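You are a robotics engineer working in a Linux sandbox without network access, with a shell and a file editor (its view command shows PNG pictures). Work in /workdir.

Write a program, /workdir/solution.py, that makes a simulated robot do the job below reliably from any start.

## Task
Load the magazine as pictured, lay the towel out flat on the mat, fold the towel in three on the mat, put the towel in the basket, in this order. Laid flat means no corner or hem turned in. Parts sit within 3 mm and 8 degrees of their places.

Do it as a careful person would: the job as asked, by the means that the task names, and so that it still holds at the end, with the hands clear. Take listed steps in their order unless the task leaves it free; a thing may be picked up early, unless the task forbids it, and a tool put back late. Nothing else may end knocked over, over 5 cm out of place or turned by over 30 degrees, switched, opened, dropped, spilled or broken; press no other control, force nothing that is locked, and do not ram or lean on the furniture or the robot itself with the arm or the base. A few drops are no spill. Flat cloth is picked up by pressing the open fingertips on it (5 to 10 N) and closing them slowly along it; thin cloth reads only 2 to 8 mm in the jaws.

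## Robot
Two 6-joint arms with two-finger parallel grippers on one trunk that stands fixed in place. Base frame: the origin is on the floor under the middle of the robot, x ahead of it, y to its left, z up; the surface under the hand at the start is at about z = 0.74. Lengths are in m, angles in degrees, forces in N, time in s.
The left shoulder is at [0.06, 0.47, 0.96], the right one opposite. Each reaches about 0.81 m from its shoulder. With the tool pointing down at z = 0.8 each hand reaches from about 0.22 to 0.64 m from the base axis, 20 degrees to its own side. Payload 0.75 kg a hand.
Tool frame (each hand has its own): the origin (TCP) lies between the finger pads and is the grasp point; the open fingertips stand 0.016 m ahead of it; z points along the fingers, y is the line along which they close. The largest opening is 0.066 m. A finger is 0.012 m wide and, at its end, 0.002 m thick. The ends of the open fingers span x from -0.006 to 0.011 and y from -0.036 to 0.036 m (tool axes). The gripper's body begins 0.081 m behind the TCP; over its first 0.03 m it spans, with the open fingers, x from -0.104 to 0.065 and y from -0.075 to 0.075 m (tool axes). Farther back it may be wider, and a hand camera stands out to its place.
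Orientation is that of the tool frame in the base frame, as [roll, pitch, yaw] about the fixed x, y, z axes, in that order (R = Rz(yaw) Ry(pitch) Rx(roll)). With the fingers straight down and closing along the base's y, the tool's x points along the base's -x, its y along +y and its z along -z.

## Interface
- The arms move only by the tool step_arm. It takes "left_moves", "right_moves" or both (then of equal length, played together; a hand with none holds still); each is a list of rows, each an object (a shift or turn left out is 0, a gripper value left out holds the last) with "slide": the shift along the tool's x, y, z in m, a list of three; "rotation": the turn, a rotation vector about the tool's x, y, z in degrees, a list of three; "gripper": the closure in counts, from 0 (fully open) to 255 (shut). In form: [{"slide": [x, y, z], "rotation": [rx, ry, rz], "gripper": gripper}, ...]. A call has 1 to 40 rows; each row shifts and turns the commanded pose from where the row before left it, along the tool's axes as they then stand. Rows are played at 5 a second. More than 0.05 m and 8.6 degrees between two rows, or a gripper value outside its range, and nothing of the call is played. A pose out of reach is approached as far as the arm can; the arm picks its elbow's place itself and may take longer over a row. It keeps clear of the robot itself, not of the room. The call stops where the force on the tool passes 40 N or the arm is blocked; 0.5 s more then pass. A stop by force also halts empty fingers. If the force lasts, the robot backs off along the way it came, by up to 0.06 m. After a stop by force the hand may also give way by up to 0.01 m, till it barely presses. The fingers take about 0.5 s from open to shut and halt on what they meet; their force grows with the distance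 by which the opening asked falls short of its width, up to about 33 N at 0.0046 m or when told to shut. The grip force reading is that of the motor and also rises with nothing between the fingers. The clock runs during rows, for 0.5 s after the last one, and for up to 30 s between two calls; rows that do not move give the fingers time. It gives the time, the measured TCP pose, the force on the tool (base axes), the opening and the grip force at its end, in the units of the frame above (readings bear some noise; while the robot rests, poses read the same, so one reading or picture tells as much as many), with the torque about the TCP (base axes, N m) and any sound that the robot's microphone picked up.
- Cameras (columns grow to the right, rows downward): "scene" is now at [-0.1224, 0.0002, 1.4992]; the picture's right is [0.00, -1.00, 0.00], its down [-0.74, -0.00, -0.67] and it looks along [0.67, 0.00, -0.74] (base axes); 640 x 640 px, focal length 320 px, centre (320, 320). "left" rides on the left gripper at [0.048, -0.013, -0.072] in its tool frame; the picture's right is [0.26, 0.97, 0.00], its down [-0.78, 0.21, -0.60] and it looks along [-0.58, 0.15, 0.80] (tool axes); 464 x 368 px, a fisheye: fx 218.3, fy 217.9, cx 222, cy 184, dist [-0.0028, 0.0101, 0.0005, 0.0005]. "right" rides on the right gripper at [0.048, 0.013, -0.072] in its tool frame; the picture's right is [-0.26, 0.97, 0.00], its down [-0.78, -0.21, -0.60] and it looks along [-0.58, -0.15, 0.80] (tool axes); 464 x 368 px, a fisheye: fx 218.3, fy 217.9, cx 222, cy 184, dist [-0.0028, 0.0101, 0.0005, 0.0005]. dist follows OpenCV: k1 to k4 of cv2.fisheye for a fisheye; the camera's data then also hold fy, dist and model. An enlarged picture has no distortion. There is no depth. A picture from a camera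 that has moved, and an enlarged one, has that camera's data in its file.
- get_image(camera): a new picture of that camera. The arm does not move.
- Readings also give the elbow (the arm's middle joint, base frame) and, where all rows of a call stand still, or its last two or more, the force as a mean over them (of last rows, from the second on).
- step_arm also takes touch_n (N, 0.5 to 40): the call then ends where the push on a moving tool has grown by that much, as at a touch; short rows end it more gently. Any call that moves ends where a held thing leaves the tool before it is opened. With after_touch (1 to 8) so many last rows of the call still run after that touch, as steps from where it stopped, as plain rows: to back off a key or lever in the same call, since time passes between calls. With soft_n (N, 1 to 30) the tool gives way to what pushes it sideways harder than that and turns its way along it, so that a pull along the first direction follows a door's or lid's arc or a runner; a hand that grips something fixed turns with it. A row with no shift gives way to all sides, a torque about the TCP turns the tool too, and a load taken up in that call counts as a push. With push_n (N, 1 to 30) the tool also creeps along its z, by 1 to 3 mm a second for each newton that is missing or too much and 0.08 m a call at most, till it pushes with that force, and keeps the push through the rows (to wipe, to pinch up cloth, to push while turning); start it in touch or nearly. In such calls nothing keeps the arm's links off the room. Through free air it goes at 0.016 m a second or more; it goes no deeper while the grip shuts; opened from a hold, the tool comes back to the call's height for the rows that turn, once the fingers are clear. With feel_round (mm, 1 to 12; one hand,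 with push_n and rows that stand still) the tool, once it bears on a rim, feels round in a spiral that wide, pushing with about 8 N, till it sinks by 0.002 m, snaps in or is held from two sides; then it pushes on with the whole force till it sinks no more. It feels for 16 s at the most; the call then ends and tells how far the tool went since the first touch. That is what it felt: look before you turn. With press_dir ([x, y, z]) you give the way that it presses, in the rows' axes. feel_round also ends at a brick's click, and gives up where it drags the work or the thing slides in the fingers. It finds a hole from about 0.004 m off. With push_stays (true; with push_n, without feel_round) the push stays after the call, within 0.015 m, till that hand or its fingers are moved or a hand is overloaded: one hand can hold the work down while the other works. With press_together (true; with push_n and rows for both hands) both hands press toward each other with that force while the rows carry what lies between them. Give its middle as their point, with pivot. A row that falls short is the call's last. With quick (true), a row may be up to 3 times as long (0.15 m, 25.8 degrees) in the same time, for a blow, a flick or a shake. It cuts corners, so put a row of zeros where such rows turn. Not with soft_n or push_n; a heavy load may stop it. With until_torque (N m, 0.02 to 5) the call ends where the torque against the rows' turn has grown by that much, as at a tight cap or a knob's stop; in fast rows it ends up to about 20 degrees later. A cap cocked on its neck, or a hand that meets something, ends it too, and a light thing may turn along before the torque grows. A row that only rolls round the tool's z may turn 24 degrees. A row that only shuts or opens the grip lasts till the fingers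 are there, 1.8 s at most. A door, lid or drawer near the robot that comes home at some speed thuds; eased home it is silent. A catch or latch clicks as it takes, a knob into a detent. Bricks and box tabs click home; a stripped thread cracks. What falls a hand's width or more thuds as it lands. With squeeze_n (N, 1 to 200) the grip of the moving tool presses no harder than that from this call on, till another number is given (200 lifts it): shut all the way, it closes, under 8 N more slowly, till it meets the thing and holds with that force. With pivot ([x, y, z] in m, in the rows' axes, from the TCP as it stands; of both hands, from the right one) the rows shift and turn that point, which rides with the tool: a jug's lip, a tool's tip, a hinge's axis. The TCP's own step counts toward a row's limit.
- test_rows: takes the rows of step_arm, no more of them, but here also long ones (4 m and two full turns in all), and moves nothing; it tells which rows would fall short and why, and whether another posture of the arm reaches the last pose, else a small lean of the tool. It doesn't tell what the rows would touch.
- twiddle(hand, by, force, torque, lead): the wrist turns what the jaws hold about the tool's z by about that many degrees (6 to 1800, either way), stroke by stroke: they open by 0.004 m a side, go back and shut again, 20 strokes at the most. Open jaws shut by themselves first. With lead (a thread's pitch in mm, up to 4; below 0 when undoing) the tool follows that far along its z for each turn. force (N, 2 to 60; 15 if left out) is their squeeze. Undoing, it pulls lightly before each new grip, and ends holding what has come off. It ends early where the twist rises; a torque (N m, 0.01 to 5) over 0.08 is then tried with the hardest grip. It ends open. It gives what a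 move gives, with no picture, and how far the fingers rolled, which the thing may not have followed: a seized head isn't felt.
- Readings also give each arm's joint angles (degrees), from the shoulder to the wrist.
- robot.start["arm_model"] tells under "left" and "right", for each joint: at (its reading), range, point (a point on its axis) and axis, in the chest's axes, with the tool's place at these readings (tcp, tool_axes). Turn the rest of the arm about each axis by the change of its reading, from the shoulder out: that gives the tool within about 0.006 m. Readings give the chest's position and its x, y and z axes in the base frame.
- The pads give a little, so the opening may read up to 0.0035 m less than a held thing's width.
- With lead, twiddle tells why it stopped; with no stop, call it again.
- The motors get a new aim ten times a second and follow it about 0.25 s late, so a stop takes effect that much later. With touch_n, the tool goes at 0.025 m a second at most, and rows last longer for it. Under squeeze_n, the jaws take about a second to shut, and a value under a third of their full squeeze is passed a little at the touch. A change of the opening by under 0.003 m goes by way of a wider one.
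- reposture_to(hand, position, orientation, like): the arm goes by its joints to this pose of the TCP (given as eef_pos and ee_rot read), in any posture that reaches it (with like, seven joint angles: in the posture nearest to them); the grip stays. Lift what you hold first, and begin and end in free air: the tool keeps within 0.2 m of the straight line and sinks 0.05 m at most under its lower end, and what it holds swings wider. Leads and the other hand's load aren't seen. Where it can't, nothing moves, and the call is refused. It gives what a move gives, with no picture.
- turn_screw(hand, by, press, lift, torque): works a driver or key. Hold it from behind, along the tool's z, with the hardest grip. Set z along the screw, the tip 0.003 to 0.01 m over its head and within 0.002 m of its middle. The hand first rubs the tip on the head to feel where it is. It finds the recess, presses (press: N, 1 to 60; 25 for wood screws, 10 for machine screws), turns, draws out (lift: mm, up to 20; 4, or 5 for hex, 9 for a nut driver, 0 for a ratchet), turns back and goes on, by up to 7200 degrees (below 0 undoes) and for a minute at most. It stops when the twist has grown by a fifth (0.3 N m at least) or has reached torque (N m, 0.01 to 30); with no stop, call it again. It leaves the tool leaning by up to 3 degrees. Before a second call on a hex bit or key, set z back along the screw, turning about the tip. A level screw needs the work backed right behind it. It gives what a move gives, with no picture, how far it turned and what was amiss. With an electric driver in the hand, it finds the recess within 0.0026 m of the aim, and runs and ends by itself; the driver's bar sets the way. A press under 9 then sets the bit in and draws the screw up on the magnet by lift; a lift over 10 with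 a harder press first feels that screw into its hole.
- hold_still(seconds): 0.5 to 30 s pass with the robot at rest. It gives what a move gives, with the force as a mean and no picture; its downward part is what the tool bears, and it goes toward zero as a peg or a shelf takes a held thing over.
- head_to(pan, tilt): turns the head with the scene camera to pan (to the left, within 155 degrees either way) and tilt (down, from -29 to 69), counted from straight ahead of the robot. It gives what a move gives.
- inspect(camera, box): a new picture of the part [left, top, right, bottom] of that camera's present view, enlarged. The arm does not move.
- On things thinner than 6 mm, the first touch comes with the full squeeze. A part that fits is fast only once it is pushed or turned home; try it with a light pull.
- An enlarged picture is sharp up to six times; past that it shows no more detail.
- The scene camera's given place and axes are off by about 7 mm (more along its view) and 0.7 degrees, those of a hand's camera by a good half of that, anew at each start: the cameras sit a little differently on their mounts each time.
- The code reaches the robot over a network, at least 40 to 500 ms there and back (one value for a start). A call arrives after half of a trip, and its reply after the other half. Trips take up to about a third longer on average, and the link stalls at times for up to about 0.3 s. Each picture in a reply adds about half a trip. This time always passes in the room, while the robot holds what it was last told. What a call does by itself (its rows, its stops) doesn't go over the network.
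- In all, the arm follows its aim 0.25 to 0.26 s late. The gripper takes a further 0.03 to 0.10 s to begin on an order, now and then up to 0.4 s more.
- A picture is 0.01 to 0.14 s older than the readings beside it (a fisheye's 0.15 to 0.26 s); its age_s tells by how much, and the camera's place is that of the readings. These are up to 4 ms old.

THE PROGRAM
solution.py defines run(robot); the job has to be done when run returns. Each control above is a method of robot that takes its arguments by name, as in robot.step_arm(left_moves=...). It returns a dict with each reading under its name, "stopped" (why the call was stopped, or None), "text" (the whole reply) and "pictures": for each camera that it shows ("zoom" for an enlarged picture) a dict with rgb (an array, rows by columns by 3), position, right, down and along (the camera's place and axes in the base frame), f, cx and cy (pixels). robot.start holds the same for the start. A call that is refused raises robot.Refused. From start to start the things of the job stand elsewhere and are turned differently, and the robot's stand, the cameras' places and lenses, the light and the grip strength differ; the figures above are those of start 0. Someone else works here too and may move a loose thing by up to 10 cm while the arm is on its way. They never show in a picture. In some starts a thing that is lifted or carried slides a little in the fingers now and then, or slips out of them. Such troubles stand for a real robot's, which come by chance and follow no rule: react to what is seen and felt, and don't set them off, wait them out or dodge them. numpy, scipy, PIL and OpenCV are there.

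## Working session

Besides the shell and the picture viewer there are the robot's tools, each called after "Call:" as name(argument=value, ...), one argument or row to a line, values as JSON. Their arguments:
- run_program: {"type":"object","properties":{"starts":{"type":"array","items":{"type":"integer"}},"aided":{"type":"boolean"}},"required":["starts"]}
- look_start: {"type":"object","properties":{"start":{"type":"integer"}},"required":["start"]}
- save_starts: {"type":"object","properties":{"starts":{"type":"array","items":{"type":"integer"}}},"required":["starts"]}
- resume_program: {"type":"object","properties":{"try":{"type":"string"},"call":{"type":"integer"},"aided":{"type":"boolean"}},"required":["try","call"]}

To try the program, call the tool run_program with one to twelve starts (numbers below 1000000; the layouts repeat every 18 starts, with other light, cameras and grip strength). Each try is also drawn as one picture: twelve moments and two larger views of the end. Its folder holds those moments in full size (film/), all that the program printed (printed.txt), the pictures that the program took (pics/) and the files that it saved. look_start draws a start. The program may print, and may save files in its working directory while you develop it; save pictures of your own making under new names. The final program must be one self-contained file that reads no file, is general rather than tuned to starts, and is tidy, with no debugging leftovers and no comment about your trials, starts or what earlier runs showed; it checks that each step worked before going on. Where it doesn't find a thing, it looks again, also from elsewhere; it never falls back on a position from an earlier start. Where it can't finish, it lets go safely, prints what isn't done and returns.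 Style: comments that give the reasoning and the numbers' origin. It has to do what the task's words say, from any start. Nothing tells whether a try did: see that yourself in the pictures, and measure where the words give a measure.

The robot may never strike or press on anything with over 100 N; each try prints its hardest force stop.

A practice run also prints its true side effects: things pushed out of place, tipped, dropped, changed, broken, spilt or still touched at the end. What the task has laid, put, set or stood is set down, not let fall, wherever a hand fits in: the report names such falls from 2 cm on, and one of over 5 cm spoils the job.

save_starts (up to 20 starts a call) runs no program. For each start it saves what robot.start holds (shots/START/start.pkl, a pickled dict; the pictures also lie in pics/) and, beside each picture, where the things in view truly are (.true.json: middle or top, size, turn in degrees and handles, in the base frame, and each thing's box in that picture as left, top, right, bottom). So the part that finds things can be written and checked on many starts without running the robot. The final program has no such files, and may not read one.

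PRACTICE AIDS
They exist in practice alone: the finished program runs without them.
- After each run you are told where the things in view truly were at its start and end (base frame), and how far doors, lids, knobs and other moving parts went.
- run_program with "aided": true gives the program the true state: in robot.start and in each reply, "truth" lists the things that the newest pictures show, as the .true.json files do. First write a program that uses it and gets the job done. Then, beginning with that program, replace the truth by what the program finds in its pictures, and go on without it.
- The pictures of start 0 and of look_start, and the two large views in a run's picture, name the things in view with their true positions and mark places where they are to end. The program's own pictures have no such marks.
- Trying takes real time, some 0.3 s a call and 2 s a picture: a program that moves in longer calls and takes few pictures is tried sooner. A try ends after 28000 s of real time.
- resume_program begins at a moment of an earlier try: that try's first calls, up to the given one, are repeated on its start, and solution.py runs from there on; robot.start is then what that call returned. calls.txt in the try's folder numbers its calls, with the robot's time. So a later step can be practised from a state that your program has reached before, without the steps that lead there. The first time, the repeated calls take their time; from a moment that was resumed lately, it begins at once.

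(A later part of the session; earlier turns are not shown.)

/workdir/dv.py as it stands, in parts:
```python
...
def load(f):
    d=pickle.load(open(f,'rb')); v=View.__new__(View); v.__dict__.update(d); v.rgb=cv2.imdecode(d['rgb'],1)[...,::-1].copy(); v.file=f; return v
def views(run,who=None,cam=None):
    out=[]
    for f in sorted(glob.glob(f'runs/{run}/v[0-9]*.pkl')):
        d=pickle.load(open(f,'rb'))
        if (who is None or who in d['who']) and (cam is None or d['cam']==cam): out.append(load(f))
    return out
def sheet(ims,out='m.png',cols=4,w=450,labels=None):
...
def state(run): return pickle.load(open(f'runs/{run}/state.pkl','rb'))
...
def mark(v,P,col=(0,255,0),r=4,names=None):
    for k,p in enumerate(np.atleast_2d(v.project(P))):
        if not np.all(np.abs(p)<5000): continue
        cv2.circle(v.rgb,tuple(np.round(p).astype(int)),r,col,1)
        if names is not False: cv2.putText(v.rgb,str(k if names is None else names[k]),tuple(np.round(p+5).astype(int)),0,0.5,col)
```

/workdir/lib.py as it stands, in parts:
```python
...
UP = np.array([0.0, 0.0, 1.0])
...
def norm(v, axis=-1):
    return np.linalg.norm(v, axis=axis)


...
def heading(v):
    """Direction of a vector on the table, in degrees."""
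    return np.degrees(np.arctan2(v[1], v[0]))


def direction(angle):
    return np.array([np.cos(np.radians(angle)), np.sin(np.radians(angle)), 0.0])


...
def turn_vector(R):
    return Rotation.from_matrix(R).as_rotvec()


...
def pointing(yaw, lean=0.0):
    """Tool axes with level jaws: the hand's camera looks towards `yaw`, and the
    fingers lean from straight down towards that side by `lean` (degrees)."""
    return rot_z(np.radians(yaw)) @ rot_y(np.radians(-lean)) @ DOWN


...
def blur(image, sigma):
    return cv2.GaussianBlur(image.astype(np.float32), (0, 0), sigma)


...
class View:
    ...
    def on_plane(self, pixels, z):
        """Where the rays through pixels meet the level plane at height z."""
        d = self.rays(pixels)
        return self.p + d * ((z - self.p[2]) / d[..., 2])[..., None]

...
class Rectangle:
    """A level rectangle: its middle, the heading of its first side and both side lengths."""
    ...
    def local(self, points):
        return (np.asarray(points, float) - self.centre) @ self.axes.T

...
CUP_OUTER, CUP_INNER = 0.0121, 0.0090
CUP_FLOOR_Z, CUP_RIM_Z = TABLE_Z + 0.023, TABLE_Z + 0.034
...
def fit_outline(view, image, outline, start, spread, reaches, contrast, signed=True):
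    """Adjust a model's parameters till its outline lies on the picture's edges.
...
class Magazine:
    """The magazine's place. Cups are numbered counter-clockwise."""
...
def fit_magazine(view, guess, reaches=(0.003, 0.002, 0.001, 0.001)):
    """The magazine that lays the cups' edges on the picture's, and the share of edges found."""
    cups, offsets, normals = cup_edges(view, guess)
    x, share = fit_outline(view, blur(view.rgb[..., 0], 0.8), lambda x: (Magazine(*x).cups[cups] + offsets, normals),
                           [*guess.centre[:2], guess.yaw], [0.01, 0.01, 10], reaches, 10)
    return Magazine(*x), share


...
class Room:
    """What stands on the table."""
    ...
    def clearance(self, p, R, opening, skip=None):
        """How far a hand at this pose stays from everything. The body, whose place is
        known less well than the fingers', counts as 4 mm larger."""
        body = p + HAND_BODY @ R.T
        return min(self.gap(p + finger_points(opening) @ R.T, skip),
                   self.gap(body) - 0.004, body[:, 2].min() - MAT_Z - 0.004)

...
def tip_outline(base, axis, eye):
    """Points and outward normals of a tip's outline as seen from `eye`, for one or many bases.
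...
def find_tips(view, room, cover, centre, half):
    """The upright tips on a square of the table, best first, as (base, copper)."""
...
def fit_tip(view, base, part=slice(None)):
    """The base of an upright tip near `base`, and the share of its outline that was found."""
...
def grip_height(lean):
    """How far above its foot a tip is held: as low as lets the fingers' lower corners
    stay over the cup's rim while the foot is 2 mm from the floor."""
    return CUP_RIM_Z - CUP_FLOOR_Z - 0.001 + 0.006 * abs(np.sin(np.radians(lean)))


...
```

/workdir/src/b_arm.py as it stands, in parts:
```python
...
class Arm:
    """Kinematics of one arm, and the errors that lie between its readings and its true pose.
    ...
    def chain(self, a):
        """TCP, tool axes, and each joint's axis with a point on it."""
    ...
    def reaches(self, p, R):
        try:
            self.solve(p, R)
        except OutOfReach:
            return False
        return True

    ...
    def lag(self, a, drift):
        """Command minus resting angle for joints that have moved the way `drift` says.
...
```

View /workdir/m.png

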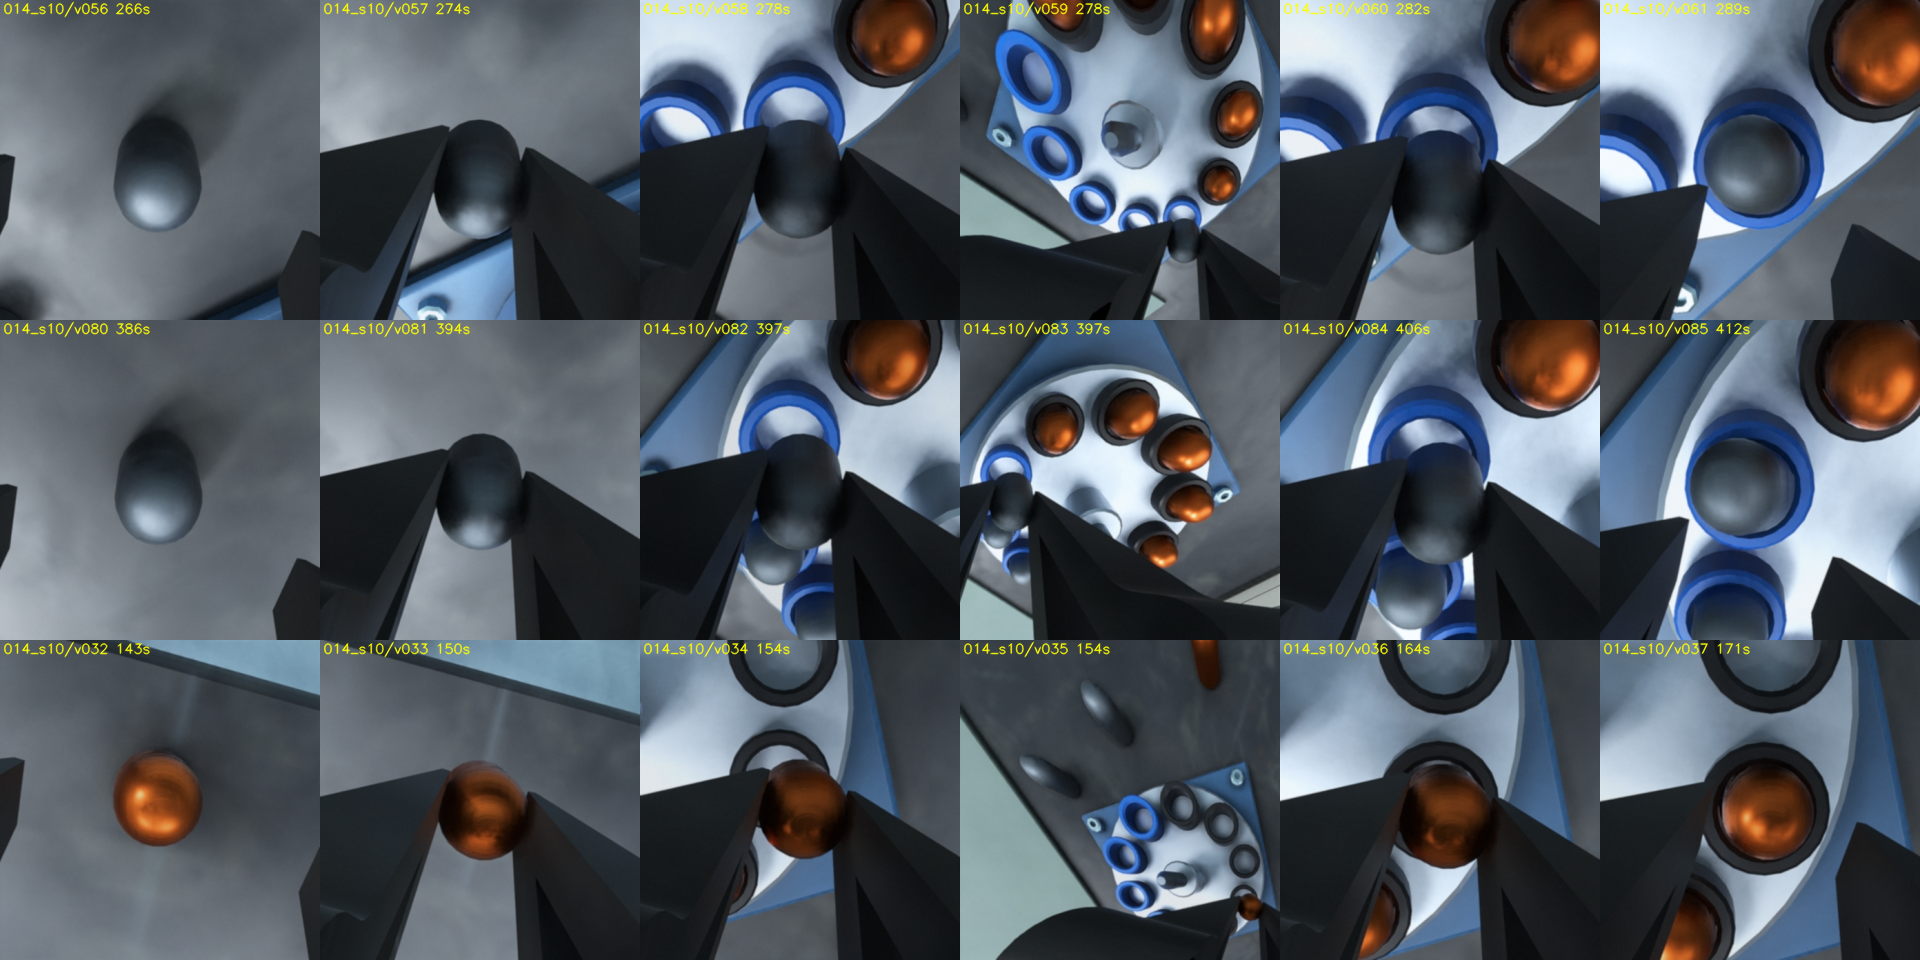

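```bash
cd /workdir && cat > t12.py <<'E'
from dv import *
run='014_start10'; V=views(run,'close_up'); st=state(run); mat=Rectangle(st['mat'][0],st['mat'][1],[.36,.36])
g=Magazine(*(mat.centre[:2]+[0.070,0.288]),0); C=np.array([direction(a) for a in range(0,360,10)])
ims=[]
for i,k in ((30,9),(54,5)):
    m,sh=fit_magazine(V[i+3],g); print(m.centre-mat.centre,m.yaw,sh)
    f=find_tips.__globals__; q,_=fit_tip(V[i],V[i].on_plane(np.array([232,250.]),0.751)*[1,1,0]+[0,0,0.74],); q,_=fit_tip(V[i],q)
    mark(V[i],tip_outline(q,UP,V[i].p)[0],r=1,names=False); ims.append(V[i])
    for j in (3,4):
        v=V[i+j]
        for c in m.cups:
            mark(v,c+CUP_OUTER*C+0.011*UP,r=0,names=False); mark(v,c+CUP_INNER*C+0.011*UP,(255,255,0),r=0,names=False); mark(v,c+CUP_OUTER*C,(255,0,0),r=0,names=False)
        if j==4:
            P,Q=v.poses['left']; b=P+Q@[0,0,0.0096]; mark(v,tip_outline(b,UP,v.p)[0],(255,0,255),r=1,names=False); print(b-m.cups[k])
        ims.append(v)
sheet(ims,cols=3,w=640)
E
python3 t12.py
```

```text
[0.0671 0.2879 0.019 ] 1.3230330864020168 0.21428571428571427
[-0.0014 -0.001   0.0129]
[0.0668 0.289  0.019 ] 1.125881080736265 0.15140845070422534
[ 0.0019 -0.001   0.0149]
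```

View /workdir/m.png

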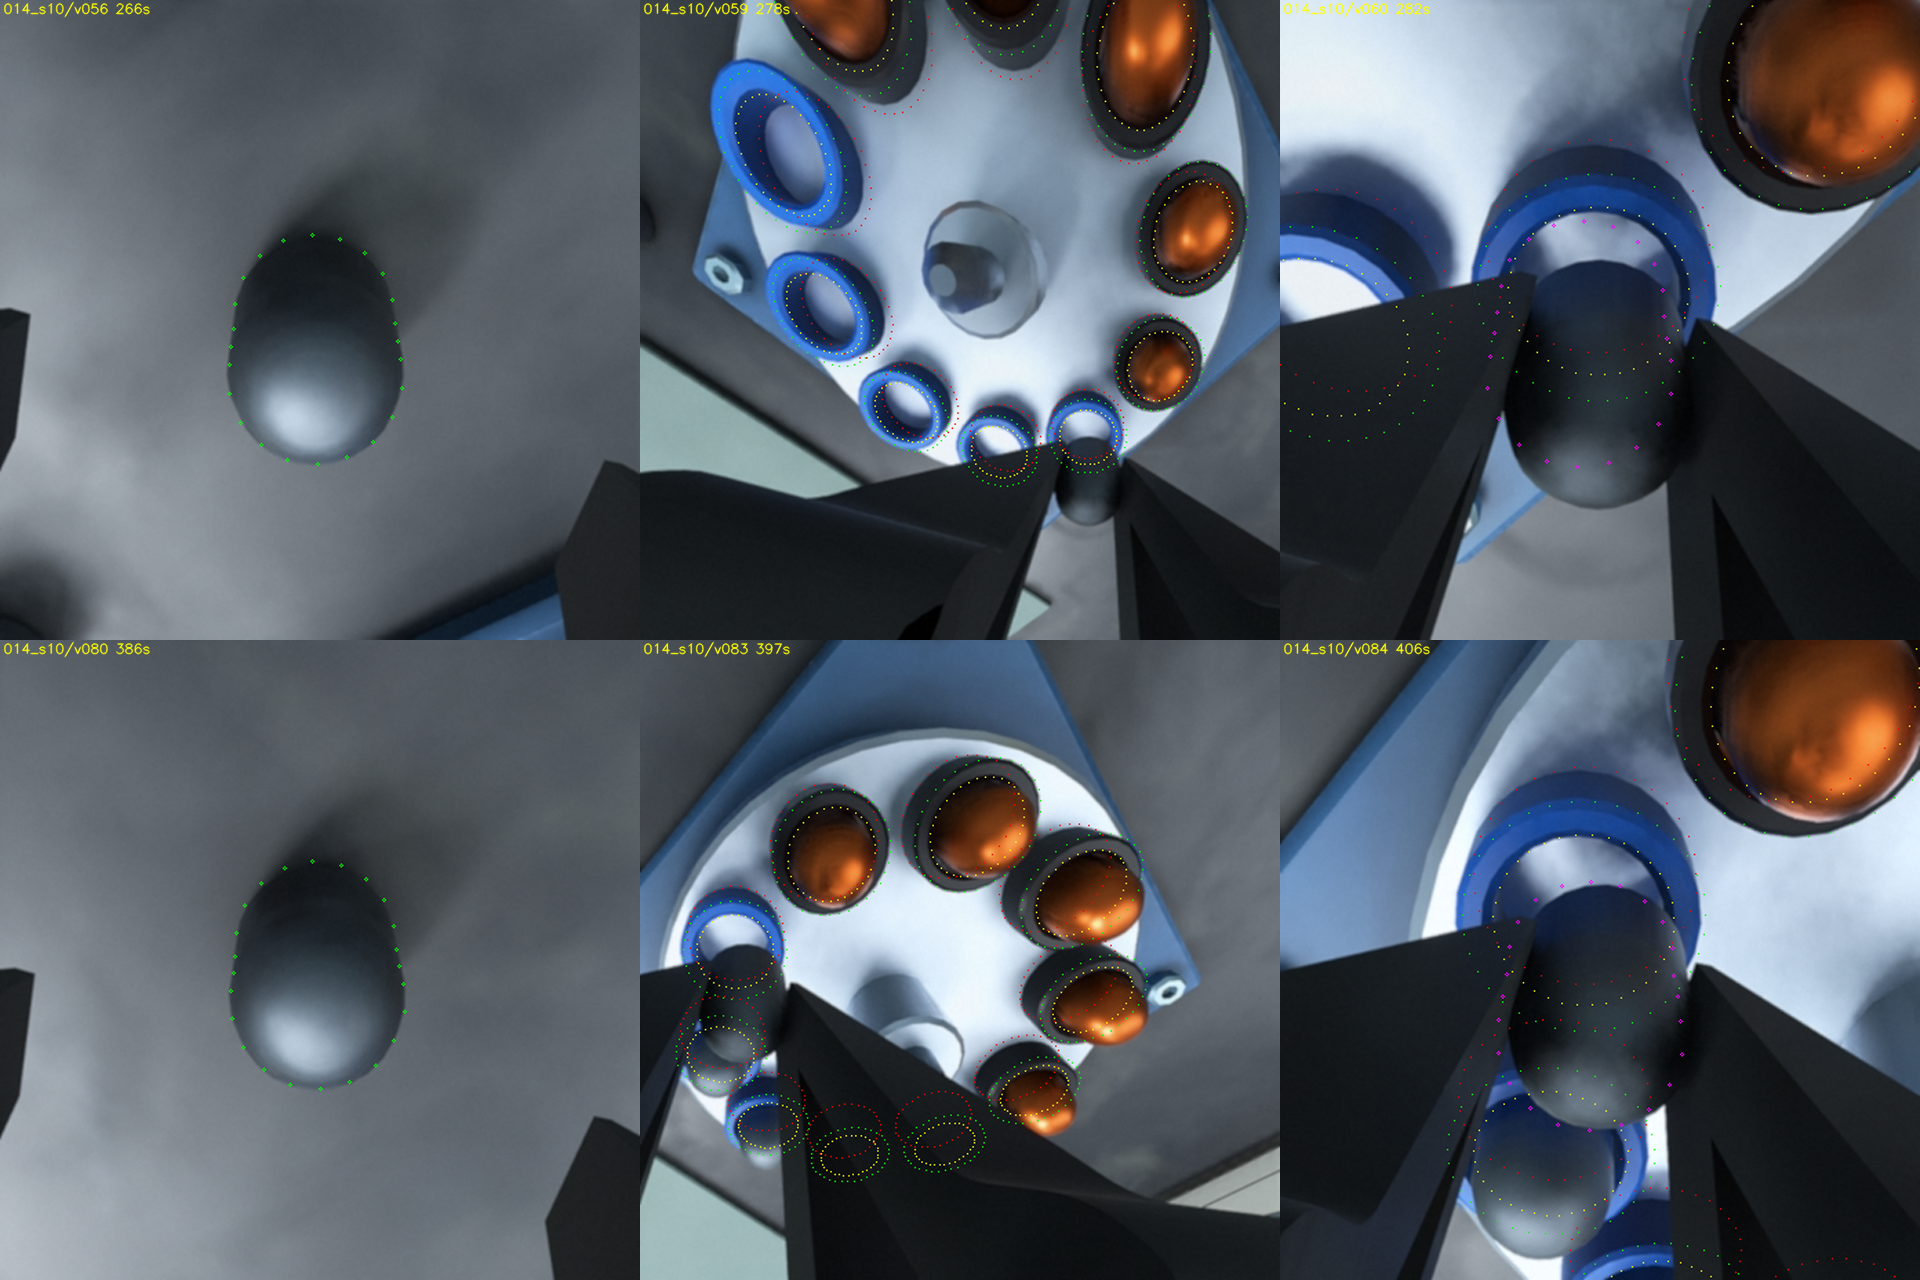

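```bash
cd /workdir && cat > t13.py <<'E'
from dv import *
st0=pickle.load(open('shots/10/start.pkl','rb'))
arm=Arm('left',st0)
for run in ('014_start10','014_start0','014_start12'):
    V=views(run,'close_up'); D=[]
    for v in V:
        p,R=arm.chain(v.raw[2])[:2]; D.append(R.T@(v.raw[0]-p))
    D=np.array(D); D=(D-np.median(D,0))*1e3
    print(run); print(norm(D).reshape(-1,6).round(1).T)
print(st0.keys())
E
python3 t13.py; sed -n '195,215p' runs/014_start10/calls.txt | cut -c1-200; cat runs/014_start10/pics/$(ls runs/014_start10/pics | grep json | tail -3 | head -1)
```

```text
014_start10
[[0.7 0.7 0.6 0.4 0.6 1.  0.7 0.4 0.3 0.7]
 [0.4 0.9 0.8 0.2 0.5 0.5 0.5 0.2 0.3 0.4]
 [0.3 0.5 1.1 0.5 0.2 0.5 1.4 1.1 0.1 0.8]
 [0.4 0.6 1.2 0.6 0.4 0.6 1.5 1.2 0.1 0.7]
 [0.6 0.4 0.4 0.6 0.5 1.8 1.3 0.4 0.5 0.6]
 [0.1 0.4 0.5 0.4 0.4 1.  1.5 0.6 0.1 0.5]]
014_start0
[[0.9 0.3 0.2 0.2 0.4 0.3 0.2 0.6 0.4 0.5]
 [1.1 0.2 0.1 0.3 0.3 0.3 0.5 0.4 0.3 0.4]
 [1.8 0.1 0.3 0.3 0.3 0.2 0.3 0.5 0.3 0.2]
 [1.9 0.1 0.3 0.3 0.4 0.3 0.3 0.5 0.3 0.3]
 [2.2 0.7 0.3 0.3 0.3 0.9 0.7 2.  0.2 0.2]
 [2.  0.7 0.2 0.4 0.3 0.6 0.3 0.7 0.4 0.4]]
014_start12
[[0.4 0.2 0.2 0.8 0.4 0.3 0.6 0.8 0.5]
 [0.3 0.2 0.2 0.8 0.8 0.3 0.2 0.4 0.3]
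 [0.1 0.2 0.4 1.5 0.2 0.4 0.5 0.3 2.1]
 [0.1 0.2 0.4 1.6 0.2 0.4 0.5 0.2 2.1]
 [0.3 0.2 0.5 1.8 0.4 0.4 0.4 0.4 2.2]
 [0.3 0.2 1.  1.9 0.2 0.6 0.5 0.6 2.3]]
dict_keys(['stopped', 'text', 'time_s', 'left_eef_pos', 'left_ee_rot', 'left_contact_force', 'left_ft_torque', 'left_grip_width', 'left_gripper_force', 'left_joint angles', 'left_elbow', 'right_eef_pos', 'right_ee_rot', 'right_contact_force', 'right_ft_torque', 'right_grip_width', 'right_gripper_force', 'right_joint angles', 'right_elbow', 'chest position', 'chest axes', 'head pan, tilt', 'pictures', 'arm_model'])
195 296.1 s step_arm
196 296.5 s inspect
197 297.9 s step_arm
198 299.2 s step_arm
199 301.1 s step_arm
200 302.9 s step_arm
201 303.3 s inspect
202 306.7 s step_arm
203 307.1 s inspect
204 307.6 s inspect
205 309.2 s step_arm
206 310.3 s step_arm
207 310.7 s inspect
208 312.4 s step_arm
209 313.9 s step_arm
210 315.7 s step_arm
211 316.1 s inspect
212 317.5 s step_arm
213 321.1 s step_arm
214 322.6 s step_arm
215 324.0 s step_arm
{"position": [0.4197, 0.2834, 0.8734], "right": [0.7584, 0.6518, 0.0113], "down": [0.528, -0.6245, 0.5755], "along": [0.3822, -0.4304, -0.8177], "f": 715.3, "cx": 226.1, "cy": 376.2, "age_s": 0.163}
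```

```bash
cd /workdir && cat > t13.py <<'E'
from dv import *
for run in ('014_start10','014_start0','014_start12','014_start17'):
    st0=pickle.load(open('shots/%s/start.pkl'%run[9:],'rb')); arm=Arm('left',st0)
    V=views(run,None,'left'); D=[];A=[];E=[]
    for v in V:
        p,R=arm.chain(v.raw[2])[:2]; D.append(R.T@(v.raw[0]-p)); A.append(np.c_[np.eye(3),R.T]); E.append(R.T@v.raw[1])
    D=np.array(D); x=np.linalg.lstsq(np.vstack(A),D.ravel(),rcond=None)[0]; r=(D-np.array(A)@x)*1e3
    print(run,x*1e3); print(norm(r).round(1)); print(np.degrees([norm(turn_vector(E[0].T@e)) for e in E]).round(2)[:40])
E
python3 t13.py; grep -c . runs/014_start10/printed.txt
```

```text
014_start10 [ 48.3958 -12.7463 -72.5518   1.3089  -0.1586  -1.001 ]
[0.9 0.5 0.4 0.3 0.2 0.3 0.2 0.3 0.6 0.6 0.3 0.3 0.3 0.5 0.1 0.3 0.4 0.1 0.2 0.1 0.2 0.4 0.7 1.1 1.2 0.4 0.3 0.5 0.2 0.2 0.3 0.4 0.2 0.6 0.4 0.2 0.4 0.5 0.4 0.7 0.5 0.3
 0.3 1.6 0.6 0.1 0.2 0.2 0.2 0.2 0.3 0.4 0.3 1.  1.1 0.1 0.5 0.1 0.1 0.1 0.2 0.5 0.1 0.5 0.3 0.3 0.1 0.2 0.3]
[0.   0.1  0.07 0.08 0.09 0.09 0.05 0.1  0.11 0.18 0.1  0.1  0.1  0.2  0.13 0.12 0.1  0.07 0.07 0.14 0.16 0.14 0.07 0.07 0.07 0.09 0.08 0.13 0.08 0.11 0.11 0.08 0.11
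 0.1  0.1  0.12 0.12 0.12 0.11 0.13]
014_start0 [ 48.3244 -12.7624 -72.3454  -0.2619  -0.9334  -0.5368]
[0.4 0.4 0.2 0.4 0.2 0.4 0.3 0.3 0.4 0.3 0.3 0.3 0.6 0.8 0.4 0.2 0.1 0.2 0.2 0.6 0.5 0.1 0.2 0.4 0.4 0.3 0.3 0.2 0.2 0.2 0.3 0.4 0.3 0.2 0.3 0.2 0.3 0.2 0.3 0.2 0.2 0.2
 0.2 0.5 0.4 0.2 0.4 0.2 0.3 0.8 0.2 0.4 0.3 0.5 0.5 1.6 0.2 0.4 0.2 0.3 0.3 0.2 0.5 0.2 0.4 0.2 0.3 0.1 0.3]
[0.   0.04 0.04 0.06 0.04 0.03 0.07 0.1  0.07 0.06 0.12 0.07 0.08 0.05 0.08 0.06 0.05 0.05 0.04 0.08 0.08 0.03 0.07 0.03 0.03 0.01 0.04 0.07 0.03 0.03 0.03 0.03 0.05
 0.03 0.03 0.06 0.07 0.07 0.05 0.02]
014_start12 [ 48.3447 -12.871  -72.3824   0.4115   1.0438  -0.7464]
[0.3 0.1 0.5 0.3 0.1 0.4 0.2 0.4 0.2 0.3 0.1 0.2 0.2 0.4 0.2 0.2 0.3 0.2 0.2 0.2 0.2 0.2 0.1 0.4 0.4 0.4 0.9 0.3 0.2 0.2 0.1 0.2 0.2 0.2 0.3 0.3 0.3 0.2 0.3 0.2 0.3 0.3
 0.3 0.2 0.3 0.3 0.3 0.2 0.2 0.1 0.2 0.2 0.3 0.2 0.3 0.3 0.4 0.3 0.2 0.1 0.1 0.2 0.2]
[0.   0.08 0.06 0.08 0.09 0.07 0.07 0.13 0.1  0.08 0.1  0.05 0.03 0.18 0.13 0.1  0.09 0.04 0.05 0.07 0.12 0.08 0.09 0.12 0.12 0.17 0.12 0.15 0.11 0.06 0.07 0.05 0.09
 0.08 0.1  0.05 0.05 0.08 0.09 0.06]
014_start17 [ 48.2028 -12.7013 -72.3452   0.9113  -0.2364  -0.7852]
[0.3 0.3 0.2 0.3 0.2 0.3 0.2 0.1 0.5 0.3 0.3 0.5 0.4 2.1 0.4 0.1 0.2 0.2 0.2 0.3 0.5 0.1 0.2 0.5 0.7 0.6 0.3 0.3 0.2 0.4 0.4 0.4 0.2 0.2 0.2 0.3 0.3 0.3 0.2 0.3 0.4 0.2
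 0.3 0.3 0.2 0.3 0.3 0.3 0.4 0.3 0.2 0.3 0.1 0.5 0.6 0.5 0.2 0.3 0.2 0.3 0.4 0.5 0.2 0.1 0.1 0.1 0.1 0.4 0.4]
[0.   0.04 0.06 0.09 0.05 0.04 0.09 0.04 0.08 0.02 0.03 0.07 0.08 0.36 0.07 0.04 0.05 0.06 0.06 0.08 0.05 0.09 0.06 0.06 0.03 0.06 0.1  0.09 0.04 0.04 0.04 0.07 0.07
 0.06 0.07 0.06 0.06 0.07 0.08 0.01]
15
```

```bash
cd /workdir && cat > t14.py <<'E'
from dv import *
import sys
run='014_start0'
L=pickle.load(open(f'runs/{run}/lags.pkl','rb')); st=state(run); arm=Arm('left',pickle.load(open('shots/0/start.pkl','rb')))
L=[l for l in L if l[0]=='left'][-40:]
for n,goal,drift,d,last,rest,whole in L:
    # d = command - actual ; actual-goal unknown trim -> print d and model
    print(np.degrees(whole).round(1)[:5],rest,drift.round(1)[:3],'cmd-act',np.degrees(d).round(2)[:5],'model',np.degrees(arm.lag(goal,drift)).round(2)[:3])
E
python3 t14.py
```

```text
[0. 0. 0. 0. 0.] 1 [-1.  1.  1.] cmd-act [-0.26 -0.17 -0.4  -0.04  0.19] model [-0.15 -0.51  0.03]
[ 0.  -1.4 -2.7 -0.   4.2] 0 [ 0. -1. -1.] cmd-act [-0.01 -3.95  0.64  0.02 -0.44] model [ 0.   -3.09 -0.71]
[ -6.8 -16.1  31.   -0.1 -14.5] 0 [-1. -1.  1.] cmd-act [-0.16 -3.1   0.29 -0.03 -0.38] model [-0.15 -2.82  0.03]
[ 0.   4.2  2.   0.  -6.3] 0 [-1.  1.  1.] cmd-act [-0.08 -0.26 -0.15 -0.05 -0.01] model [-0.15 -0.42  0.03]
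[0. 0. 0. 0. 0.] 1 [-1.  1.  1.] cmd-act [-0.08 -0.29 -0.21 -0.06  0.06] model [-0.15 -0.42  0.03]
[ 0.   0.6  0.9  0.  -1.5] 0 [-0.6  1.   1. ] cmd-act [-0.02 -0.14 -0.28  0.06  0.13] model [-0.09 -0.41  0.03]
[ 0.   1.7  0.1  0.  -1.8] 0 [-0.6  1.   1. ] cmd-act [-0.   -0.36 -0.14  0.13 -0.07] model [-0.09 -0.42  0.03]
[0. 0. 0. 0. 0.] 0 [ 1.  1. -1.] cmd-act [ 0.26 -0.5  -0.67 -0.05 -0.08] model [ 0.15 -0.42 -0.71]
[0. 0. 0. 0. 0.] 0 [ 1. -1.  1.] cmd-act [ 0.12 -2.89 -0.34 -0.    0.03] model [ 0.15 -2.85  0.03]
[0. 0. 0. 0. 0.] 0 [-1. -1. -1.] cmd-act [-0.08 -2.8  -1.07 -0.    0.14] model [-0.15 -2.85 -0.71]
[0. 0. 0. 0. 0.] 3 [-1. -1. -1.] cmd-act [-0.06 -2.66 -1.03  0.03  0.22] model [-0.15 -2.85 -0.71]
[ 0.  -3.3 -0.5  0.   3.8] 1 [-1. -1. -1.] cmd-act [-0.06 -3.22 -0.53 -0.01  0.03] model [-0.15 -2.84 -0.71]
[  6.5   5.1 -14.1   0.    8.9] 1 [ 1.  1. -1.] cmd-act [ 0.21  0.35 -2.05 -0.01  0.82] model [ 0.15 -0.46 -0.71]
[-0.   1.   1.2  0.  -2.3] 0 [0.8 1.  1. ] cmd-act [ 0.15 -0.16 -0.46 -0.05  0.07] model [ 0.12 -0.46  0.03]
[0. 0. 0. 0. 0.] 0 [ 1.  1. -1.] cmd-act [ 0.18 -0.39 -0.82 -0.06  0.25] model [ 0.15 -0.46 -0.71]
[0. 0. 0. 0. 0.] 0 [ 1. -1.  1.] cmd-act [ 0.16 -2.92 -0.25 -0.08  0.1 ] model [ 0.15 -2.96  0.03]
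[0. 0. 0. 0. 0.] 0 [ 1. -1. -1.] cmd-act [ 0.15 -2.85 -1.   -0.05  0.04] model [ 0.15 -2.96 -0.71]
[-0.   1.   0.4  0.  -1.4] 0 [1. 1. 1.] cmd-act [ 0.09 -0.3   0.08  0.06 -0.38] model [ 0.15 -0.46  0.03]
[0. 0. 0. 0. 0.] 1 [1. 1. 1.] cmd-act [ 0.1  -0.34 -0.   -0.03 -0.36] model [ 0.15 -0.46  0.03]
[ 0.  -2.5 -1.2  0.   3.7] 1 [ 1. -1. -1.] cmd-act [ 0.09 -2.95 -0.63 -0.05 -0.1 ] model [ 0.15 -2.96 -0.71]
[ 0.  -1.4 -1.3  0.   2.7] 0 [ 1. -1. -1.] cmd-act [ 0.07 -3.15 -0.57 -0.05  0.12] model [ 0.15 -2.95 -0.71]
[ 29.  -37.8  66.6   0.  -28.8] 0 [ 1. -1.  1.] cmd-act [ 0.46 -2.22  0.09 -0.1   0.04] model [ 0.15 -1.94  0.03]
[ 0.   7.2  1.8  0.  -9. ] 0 [1. 1. 1.] cmd-act [-0.11 -0.02  0.15  0.31 -0.48] model [ 0.15 -0.11  0.03]
[0. 0. 0. 0. 0.] 1 [1. 1. 1.] cmd-act [-0.16 -0.18  0.09  0.32 -0.3 ] model [ 0.15 -0.11  0.03]
[-0.3  1.   1.2  0.  -2.3] 0 [-1.  1.  1.] cmd-act [-0.11  0.1   0.07 -0.1  -0.28] model [-0.15 -0.11  0.03]
[ 0.   2.7  0.1  0.  -2.8] 0 [-1.  1.  1.] cmd-act [-0.18 -0.07  0.04  0.17 -0.11] model [-0.15 -0.12  0.03]
[0. 0. 0. 0. 0.] 3 [-1.  1.  1.] cmd-act [-0.17 -0.19  0.05  0.17 -0.1 ] model [-0.15 -0.12  0.03]
[ 0.  -5.4 -0.5  0.   5.9] 1 [-1. -1. -1.] cmd-act [-0.19 -2.14 -0.51  0.13 -0.01] model [-0.15 -1.98 -0.71]
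[-27.2  28.3 -57.1   0.   28.9] 1 [-1.  1. -1.] cmd-act [-0.35 -0.2  -0.77  0.05 -0.03] model [-0.15 -0.42 -0.71]
[-0.   1.3  0.7  0.  -2. ] 0 [-1.  1.  1.] cmd-act [-0.19 -0.05 -0.27 -0.02 -0.32] model [-0.15 -0.42  0.03]
[0. 0. 0. 0. 0.] 0 [-1.  1. -1.] cmd-act [-0.17  0.04 -1.08 -0.03  0.13] model [-0.15 -0.42 -0.71]
[0. 0. 0. 0. 0.] 0 [-1. -1. -1.] cmd-act [-0.19 -2.4  -0.83  0.05  0.14] model [-0.15 -2.85 -0.71]
[0. 0. 0. 0. 0.] 0 [ 1. -1.  1.] cmd-act [-0.04 -2.47 -0.51  0.07  0.27] model [ 0.15 -2.85  0.03]
[0. 0. 0. 0. 0.] 0 [-1. -1. -1.] cmd-act [-0.3  -2.53 -1.04  0.08  0.1 ] model [-0.15 -2.85 -0.71]
[0. 0. 0. 0. 0.] 0 [-1. -1. -1.] cmd-act [-0.37 -2.53 -0.92  0.1   0.04] model [-0.15 -2.85 -0.71]
[0. 0. 0. 0. 0.] 0 [-1.  1.  1.] cmd-act [-0.23 -0.09 -1.26 -0.05  0.89] model [-0.15 -0.42  0.03]
[-0.   1.1  0.3  0.  -1.4] 0 [-1.  1.  1.] cmd-act [-0.24  0.08 -0.51 -0.11 -0.24] model [-0.15 -0.42  0.03]
[0. 0. 0. 0. 0.] 1 [-1.  1.  1.] cmd-act [-0.2   0.01 -0.51  0.05 -0.08] model [-0.15 -0.42  0.03]
[ 0.  -2.7 -1.   0.   3.7] 1 [-1. -1. -1.] cmd-act [-0.2  -2.78 -0.76  0.05 -0.01] model [-0.15 -2.85 -0.71]
[ 55.5 -76.2  45.7   0.   30.5] 0 [ 1. -1.  1.] cmd-act [ 0.03 -1.62  0.69  0.03 -0.11] model [ 0.15 -1.02  0.03]
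```

```bash
cd /workdir && cat > t15.py <<'E'
from dv import *
import re
np.set_printoptions(linewidth=220)
for run in ('014_start10','014_start0','014_start12','014_start17','014_start3','014_start8'):
    V=views(run,'close_up'); 
    if run[-2:]=='t3': V=V[1:]
    H=[np.array(re.search(r'\[([^\]]*)\] 0.01',l).group(1).split(),float)*1e-3 for l in open(f'runs/{run}/printed.txt') if ' z 0.7' in l]
    print(run)
    for j in (1,4):
        out=[]
        for i,h in enumerate(H):
            v=V[6*i+j]; P,Q=v.poses['left']; 
            # camera-consistent hand position
            P=v.p-Q@np.array([0.0458,-0.0128,-0.0884]); b=P+Q@h
            x,sh=fit_outline(v,np.log(blur(v.rgb,1.2)+20),lambda x:[a[[1,2,3,4,5,6,7,10,11,12,13,14,15,16]] for a in tip_outline(b+Q@x,UP,v.p)],[0,0,0],[.005,.005,.005],(0.003,0.002,0.001,0.001),0.04,False)
            out.append('%4.1f %4.1f %4.1f|'%tuple(x*1e3))
        print(*out)
E
python3 t15.py
```

```text
014_start10
 3.8 -0.9 -6.9|  2.2 -0.1 -3.1|  4.9 -0.8 -8.1|  3.8 -0.9 -8.8|  3.9 -0.8 -7.1|  3.6 -0.9 -9.8|  3.9 -1.1 -7.9|  4.7 -1.0 -7.9|  5.4 -1.0 -9.8|  3.9 -1.0 -7.3|
 4.1 -0.8 -7.1|  6.1 -0.7 -8.6|  5.2 -1.0 -8.8|  3.8 -0.7 -8.2|  3.9 -0.8 -6.8|  3.4 -0.8 -9.3|  7.1 -1.7 -12.0|  4.8 -1.0 -8.1|  5.6 -1.0 -9.9|  4.2 -1.0 -7.6|
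014_start0
-5.5  3.2  5.4| -6.3  3.1  5.3| -6.7  3.1  5.2| -6.7  3.1  5.9| -7.3  3.0  6.2| -0.9  0.7  2.0| -6.6  2.9  4.1| -6.8  3.0  4.7| -6.4  3.1  5.6| -7.5  2.9  5.6|
-0.7  1.6 -1.6| -2.7  2.3  0.9| -1.8  0.3 -2.5| -3.5  2.2  1.6|  1.7  0.6 -5.7| -2.8  0.1  3.9|  0.3  0.9 -4.1|  8.3 -1.6 -15.7| -0.1  0.8 -3.6|  2.7 -0.3 -3.6|
014_start12
-2.6  3.8  5.4|  1.0  2.3 -5.9|  0.7  2.2 -5.9|  1.2  2.4 -5.7|  1.1  2.3 -5.4| -5.7  4.1  7.8| -4.4  3.5  4.3| -0.4  2.2 -6.9|  1.5  2.2 -6.2|
 1.8  1.1 -1.2|  1.8 -0.1 -1.9|  1.6  0.5 -1.2|  5.0  0.2 -6.4|  0.6  1.5 -3.4|  2.3 -1.8 -4.3|  3.3  0.6 -5.4|  4.4  0.3 -6.6|  3.6  2.5 -3.3|
014_start17
 1.2 -1.5 -1.8|  0.8 -1.7 -2.3| -0.3 -1.7 -1.2|  2.2 -1.7 -0.9| -0.1 -1.8 -0.9| -0.0 -1.7 -2.2| -0.0 -1.7 -0.9|  0.3 -1.8 -1.7|  0.1 -1.6 -1.2|  0.5 -1.8 -1.8|
 1.9 -1.0 -2.8|  0.5 -1.7 -1.0|  0.2 -1.8 -2.1|  3.8 -2.2 -3.2|  0.1 -1.7 -1.1| -0.1 -1.7 -1.7|  1.7 -1.7 -3.0|  0.3 -1.8 -1.8|  0.3 -1.7 -2.0|  0.4 -1.8 -1.5|
014_start3
 1.9 -3.9 -1.8|  1.5 -3.9 -1.7|  1.3 -3.8 -2.7|  1.2 -3.9 -1.1|  1.7 -4.3 -1.5|  1.5 -4.0 -3.3|  2.0 -4.0 -2.5|  1.2 -4.1 -2.3|  1.3 -4.0 -1.7|
 2.1 -4.0 -2.0|  1.8 -4.0 -2.1|  1.3 -3.8 -2.6|  1.1 -3.8 -1.1|  2.2 -4.1 -1.9|  2.1 -4.2 -4.3|  2.0 -3.9 -2.4|  1.4 -3.9 -2.6|  1.4 -4.1 -1.8|
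014_start8
-0.1  4.1 -1.5| -1.3  4.0 -1.6| -0.8  4.0 -0.7| -0.5  4.0 -0.9| -1.0  4.0 -1.0| -5.4  3.3  6.3| -0.8  4.0 -1.1| -0.3  3.9 -0.6| -1.2  4.0 -1.7| -1.6  3.9 -1.8|
 3.4  2.7 -6.5|  0.6  1.9 -4.8|  0.1  3.8 -1.7|  3.8  2.5 -6.9| -1.2  4.2 -0.4|  2.1  0.0 -1.4|  3.6  1.7 -7.1|  3.4  2.9 -5.5|  1.3  2.2 -5.5|  3.2  1.6 -4.8|
```

```bash
cd /workdir && sed -i 's/P=v.p-Q@np.array(\[0.0458,-0.0128,-0.0884\]); b=P+Q@h/P=v.p-Q@np.median([w.poses["left"][1].T@(w.p-w.poses["left"][0]) for w in V],0); b=P+Q@h/' t15.py && python3 t15.py
```

```text
014_start10
-1.8  1.0  1.8| -0.7  1.0  1.5| -0.6  1.0  0.6| -1.7  1.0 -0.1| -1.7  1.1  1.6| -1.9  1.0 -1.1| -1.7  0.8  0.7| -0.8  0.9  0.8| -0.2  0.9 -1.1| -1.6  0.8  1.3|
 1.9  0.1 -3.1|  0.8  0.7 -0.7|  3.8 -0.7 -6.2|  5.0 -0.9 -8.6| -1.7  1.1  1.9| -2.2  1.1 -0.6|  1.6  0.2 -3.6| -0.7  0.9  0.6|  0.0  0.9 -1.3| -1.3  0.9  1.0|
014_start0
-0.6  0.9  1.8| -1.3  0.8  1.7| -1.7  0.8  1.6| -1.7  0.8  2.3| -2.3  0.7  2.6| -2.2  0.7  1.0| -1.6  0.6  0.5| -1.8  0.7  1.1| -1.5  0.8  2.1| -2.2  0.7  1.4|
 4.5 -1.0 -5.7|  2.3 -0.0 -2.7| -0.8  0.7  0.8|  1.4 -0.1 -1.9| -2.5  1.0  3.2| -1.4  0.8  0.7| -2.0  0.8  2.2| -0.4  0.1  0.2| -1.2  0.8  1.5| -1.3  0.4  0.2|
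014_start12
-0.4  0.5  0.4| -0.8  0.5  0.9| -1.2  0.4  0.9| -0.6  0.6  1.0| -0.8  0.5  1.3| -2.1  0.4 -0.6| -1.9  0.4 -0.5| -2.2  0.4 -0.2| -0.4  0.4  0.5|
 4.4 -2.5 -8.3| -0.4  0.3  0.0| -1.3  0.3  0.9| -1.0  0.5  1.7|  3.5 -0.8 -4.3| -1.9  0.2 -0.6| -1.7  0.3 -0.5| -1.8  0.3 -0.9|  5.5 -0.9 -7.7|
014_start17
 0.3  0.6  0.6| -0.3  0.3  0.2| -1.3  0.3  1.4|  1.1  0.3  1.8| -1.2  0.2  1.7| -1.1  0.3  0.4| -1.1  0.3  1.7| -0.8  0.2  0.9| -0.9  0.4  1.3| -0.6  0.2  0.8|
 0.8  1.0 -0.2| -0.6  0.3  1.6| -0.9  0.2  0.5|  2.7 -0.2 -0.7|  5.8 -1.2 -7.7| -1.1  0.3  0.8|  1.0  0.3 -1.1| -0.8  0.2  0.8| -0.8  0.2  0.5| -0.6  0.2  1.0|
014_start3
-0.8  0.4  1.9| -1.3  0.4  2.0| -1.4  0.6  1.1| -1.5  0.5  2.7| -1.0  0.1  2.2| -1.3  0.4  0.5| -0.7  0.3  1.3| -1.5  0.3  1.4| -1.4  0.3  2.0|
-0.6  0.4  1.7| -1.0  0.3  1.6|  3.8 -0.5 -6.3|  4.0 -0.8 -5.7| -0.5  0.3  1.8| -0.5  0.1 -0.7| -0.4  0.5  1.0| -1.3  0.5  1.1| -1.3  0.2  1.8|
014_start8
-0.5  0.6  1.6| -1.6  0.6  1.5| -1.2  0.6  2.4| -0.9  0.6  2.2| -1.4  0.6  2.1| -2.2  0.6 -0.6| -2.2  0.5  4.3| -0.7  0.5  2.4| -1.5  0.6  1.3| -1.8  0.5  1.0|
 3.0 -0.7 -3.4|  4.9 -1.7 -7.6|  0.4  0.4 -0.2|  3.7 -0.9 -4.2| -1.6  0.7  2.7| -0.5 -0.3 -2.8|  3.1 -1.7 -3.8|  4.2 -0.4 -4.5|  3.1 -1.0 -4.7| -1.6  0.4  1.1|
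```

```bash
cd /workdir && cat > t16.py <<'E'
from dv import *
import re
np.set_printoptions(linewidth=220)
def fit_cup(view,cup,sel=(0,1)):
    toward=heading(view.R@[0,-1,0]*[1,1,0])
    ring=np.array([direction(toward+a) for a in range(-66,67,11)])
    offsets=np.vstack([CUP_OUTER*ring+0.001*UP,CUP_INNER*ring+(CUP_RIM_Z-CUP_FLOOR_Z-0.001)*UP]); normals=np.vstack([ring,-ring])
    k=np.isin(np.arange(26)//13,sel)
    x,sh=fit_outline(view,np.log(blur(view.rgb[...,0],1.2)+20),lambda x:(cup+[*x,0]+offsets[k],normals[k]),[0,0],[.005,.005],(0.0025,0.0015,0.001),0.1)
    return cup+[*x,0],sh
for run in ('014_start10','014_start0','014_start12','014_start17'):
    V=views(run,'close_up'); st=state(run); g=Magazine(*(st['mat'][0][:2]+[0.069,0.287]),0)
    K=[int(l.split()[1]) for l in open(f'runs/{run}/printed.txt') if ' z 0.7' in l]
    print(run)
    for j,sel in ((2,(0,1)),(2,(0,)),(2,(1,)),(4,(0,1)),(3,None)):
        out=[]
        for i,k in enumerate(K):
            v=V[6*i+j]; P,Q=v.poses['left']
            if sel: c,sh=fit_cup(v,g.cups[k],sel)
            else: m,sh=fit_magazine(v,g); c=m.cups[k]
            out.append('%4.1f %4.1f %.1f|'%(*((c-g.cups[k])*1e3)[:2],sh))
        print(*out)
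E
python3 t16.py
```

```text
014_start10
-2.2  1.1 1.0| -2.7  0.9 0.8| -3.2  0.4 0.8| -2.9  0.2 1.0| -2.6  0.4 1.0| -2.0  0.8 1.0| -1.7  1.1 0.9| -1.9  0.6 1.0| -2.2  0.6 1.0| -2.3  0.6 1.0|
-2.5  1.3 0.9| -2.7  1.0 0.8| -1.2  0.2 0.7|  1.8 -1.5 0.5| -2.8  0.4 1.0| -2.3  1.0 1.0| -1.9  1.4 0.9| -2.2  0.7 0.9| -2.4  0.7 1.0| -2.4  0.7 1.0|
-2.0  1.1 1.0| -2.7  0.8 0.8| -3.1  0.3 1.0| -2.7  0.2 1.0| -2.5  0.3 1.0| -1.9  0.7 1.0| -1.8  0.9 0.9| -1.7  0.6 1.0| -2.1  0.5 1.0| -2.2  0.5 1.0|
-2.4  1.0 1.0| -2.5  1.2 0.8| -3.1  0.6 0.8| -3.2  0.2 1.0| -2.7  0.4 0.9| -1.5  1.1 1.0| -1.3  0.8 0.9| -1.9  0.8 0.9| -2.1  0.7 1.0| -2.1  0.5 1.0|
-2.6  3.0 0.3| -3.7  1.2 0.3| -3.7  0.8 0.2| -3.2 -0.1 0.2| -2.8  0.2 0.2| -1.5  1.9 0.2| -2.9  1.4 0.3| -2.4  1.5 0.2| -2.4  0.8 0.2| -2.2  1.0 0.2|
014_start0
-0.7 -0.1 0.9| -0.6  1.6 0.9| -1.2  2.0 0.9| -1.4  1.9 1.0| -1.3  1.6 0.9| -0.8  1.9 1.0| -0.1  1.6 0.9| -0.8  1.7 0.9| -0.7  1.9 1.0| -0.8  1.8 1.0|
-0.5  0.1 0.9| -0.8  1.7 0.9| -1.4  2.0 0.8| -1.6  2.0 0.9| -1.5  1.6 0.8| -1.0  1.9 1.0| -0.3  1.7 0.9| -1.0  1.7 1.0| -0.9  2.0 0.9| -1.0  1.8 1.0|
-0.8 -0.2 1.0| -0.5  1.6 1.0| -1.0  2.0 1.0| -1.2  2.0 1.0| -1.1  1.6 1.0| -0.6  2.0 0.9|  0.1  1.6 0.9| -0.6  1.8 1.0| -0.5  2.0 1.0| -0.6  1.8 1.0|
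-0.7 -0.4 0.9| -0.6  1.7 0.9| -1.2  1.7 0.9| -1.1  1.8 1.0| -1.3  1.9 1.0| -1.2  2.2 1.0|  0.1  1.7 1.0| -1.1  2.1 1.0| -0.5  1.7 1.0| -1.0  1.8 0.8|
-0.5  0.1 0.3| -1.0  1.7 0.5| -1.3  1.8 0.4| -1.6  1.9 0.4| -1.5  1.5 0.3| -1.2  2.1 0.5| -0.3  2.0 0.4| -0.9  1.7 0.3| -0.9  2.0 0.3| -1.0  1.8 0.2|
014_start12
 3.7 -1.0 0.9|  3.4 -0.6 0.9|  3.3 -0.5 1.0|  3.8  1.3 0.9|  3.2 -0.1 1.0|  2.7 -1.1 0.8|  2.4 -0.5 1.0|  2.4 -0.3 1.0|  3.1  2.0 0.8|
 3.5 -1.0 1.0|  3.1 -0.6 0.8|  3.0 -0.5 1.0| -0.4 -0.4 0.2|  2.9 -0.0 0.9|  2.5 -1.0 1.0|  2.0 -0.4 0.8|  2.1 -0.2 1.0|  3.1  1.6 0.9|
 4.2 -0.9 1.0|  1.8  0.9 0.8|  1.4  0.9 0.7|  3.9  1.5 1.0|  1.2  1.4 0.6| -0.1 -2.6 0.6|  2.5 -0.6 1.0|  2.6 -0.4 1.0|  2.9  2.1 1.0|
 3.5  0.3 0.4|  3.4  0.0 0.6|  0.1  2.7 0.2|  0.3 -0.0 0.2|  3.4  0.0 1.0|  1.6 -1.3 0.9| -0.1 -2.2 0.3|  1.9 -0.1 1.0|  3.1  2.0 0.7|
 2.0 -1.8 0.3|  2.8 -0.8 0.4|  2.9 -0.6 0.4|  4.1  0.9 0.4|  2.7 -0.1 0.2|  2.3  0.6 0.2|  2.1  0.3 0.3|  2.2 -0.2 0.2|  3.0  1.7 0.3|
014_start17
-0.4 -0.5 0.8| -1.1  0.4 0.9| -1.0  0.1 0.8| -1.2  0.0 0.8| -1.7  0.4 1.0| -0.4 -0.0 0.9| -0.4 -0.3 0.9| -0.7  0.2 0.9| -0.7  0.3 1.0| -1.2  0.4 1.0|
-0.4 -0.7 0.9| -1.4  0.4 0.9| -1.4  0.3 0.9| -1.5  0.3 0.8| -2.0  0.4 0.9| -0.7  0.1 1.0| -0.6 -0.1 1.0| -1.1  0.2 0.9| -0.9  0.4 1.0| -1.5  0.5 1.0|
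-0.4 -0.5 0.8| -1.0  0.2 1.0| -0.9  0.2 1.0| -1.1  0.1 1.0| -1.5  0.3 1.0| -0.3 -0.2 0.8| -0.2 -0.4 1.0| -0.6  0.3 1.0| -0.5  0.2 0.9| -1.1  0.2 1.0|
-2.7 -0.0 0.8| -1.5  0.3 0.9| -1.9  0.4 0.9| -0.8 -0.4 0.8| -1.4  0.1 1.0| -0.2 -0.4 0.9| -0.6  0.6 0.9| -0.5 -0.4 1.0|  0.2 -0.5 1.0| -1.3  0.2 1.0|
-1.3 -0.8 0.5| -1.6  0.5 0.4| -1.3  0.2 0.4| -1.5  0.2 0.2| -1.7  0.1 0.3| -0.7  0.2 0.4| -1.1  0.1 0.4| -1.1  0.2 0.2| -1.0  0.6 0.3| -1.2  0.8 0.2|
```

```bash
cd /workdir && cat >> dv.py <<'E'
def offline(run,k=0):
    """arms, mat and room of an earlier run"""
    st=state(run); mat=Rectangle(st['mat'][0],st['mat'][1],[.36,.36]); s0=pickle.load(open('shots/%d/start.pkl'%(int(run.split('start')[1])%18),'rb'))
    arms=[Arm(n,s0) for n in ('left','right')]
    for a in arms: a.offsets,a.shift,a.mount=st['arms'][a.name]
    class FR:
        def look_over(s,c,h): return views(run,'find_magazine')[k]
    r=FR(); r.scene=views(run,'look','scene')[2]
    return arms,mat,Room(r,mat)
E
cat > t17.py <<'E'
from dv import *
(L,R),mat,room=offline('014_start12'); cup=room.magazine.cups[9]; print(cup,room.card.centre,room.card.yaw,room.card.local(cup))
for lean in range(16,41,4):
    p=cup+grip_height(lean)*UP; o=direction(heading(cup-L.shoulder))
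    print(lean,[(y,L.reaches(p+0.008*o,pointing(y,lean))*1,L.reaches(p+0.04*UP,pointing(y,lean))*1,round(room.clearance(p,pointing(y,lean),0.021)*1e3)) for y in (-45,-30,-15,0)])
E
python3 t17.py | sed 's/np.[a-z]*64//g'
```

```text
[0.6836 0.1976 0.763 ] [0.7706 0.076  0.74  ] 9.0 [-0.0669  0.1338]
16 [(-45, 0, 0, 9), (-30, 0, 0, 10), (-15, 0, 0, 10), (0, 0, 0, 9)]
20 [(-45, 0, 0, 6), (-30, 0, 0, 8), (-15, 0, 0, 10), (0, 0, 0, 7)]
24 [(-45, 0, 1, 4), (-30, 0, 1, 6), (-15, 0, 1, 10), (0, 0, 1, 5)]
28 [(-45, 1, 1, 2), (-30, 1, 1, 4), (-15, 1, 1, 10), (0, 0, 1, 2)]
32 [(-45, 1, 1, 0), (-30, 1, 1, 2), (-15, 1, 1, 9), (0, 1, 1, 0)]
36 [(-45, 1, 1, 0), (-30, 1, 1, 2), (-15, 1, 1, 9), (0, 1, 1, -3)]
40 [(-45, 1, 1, 1), (-30, 1, 1, 2), (-15, 1, 1, 8), (0, 1, 1, -4)]
```

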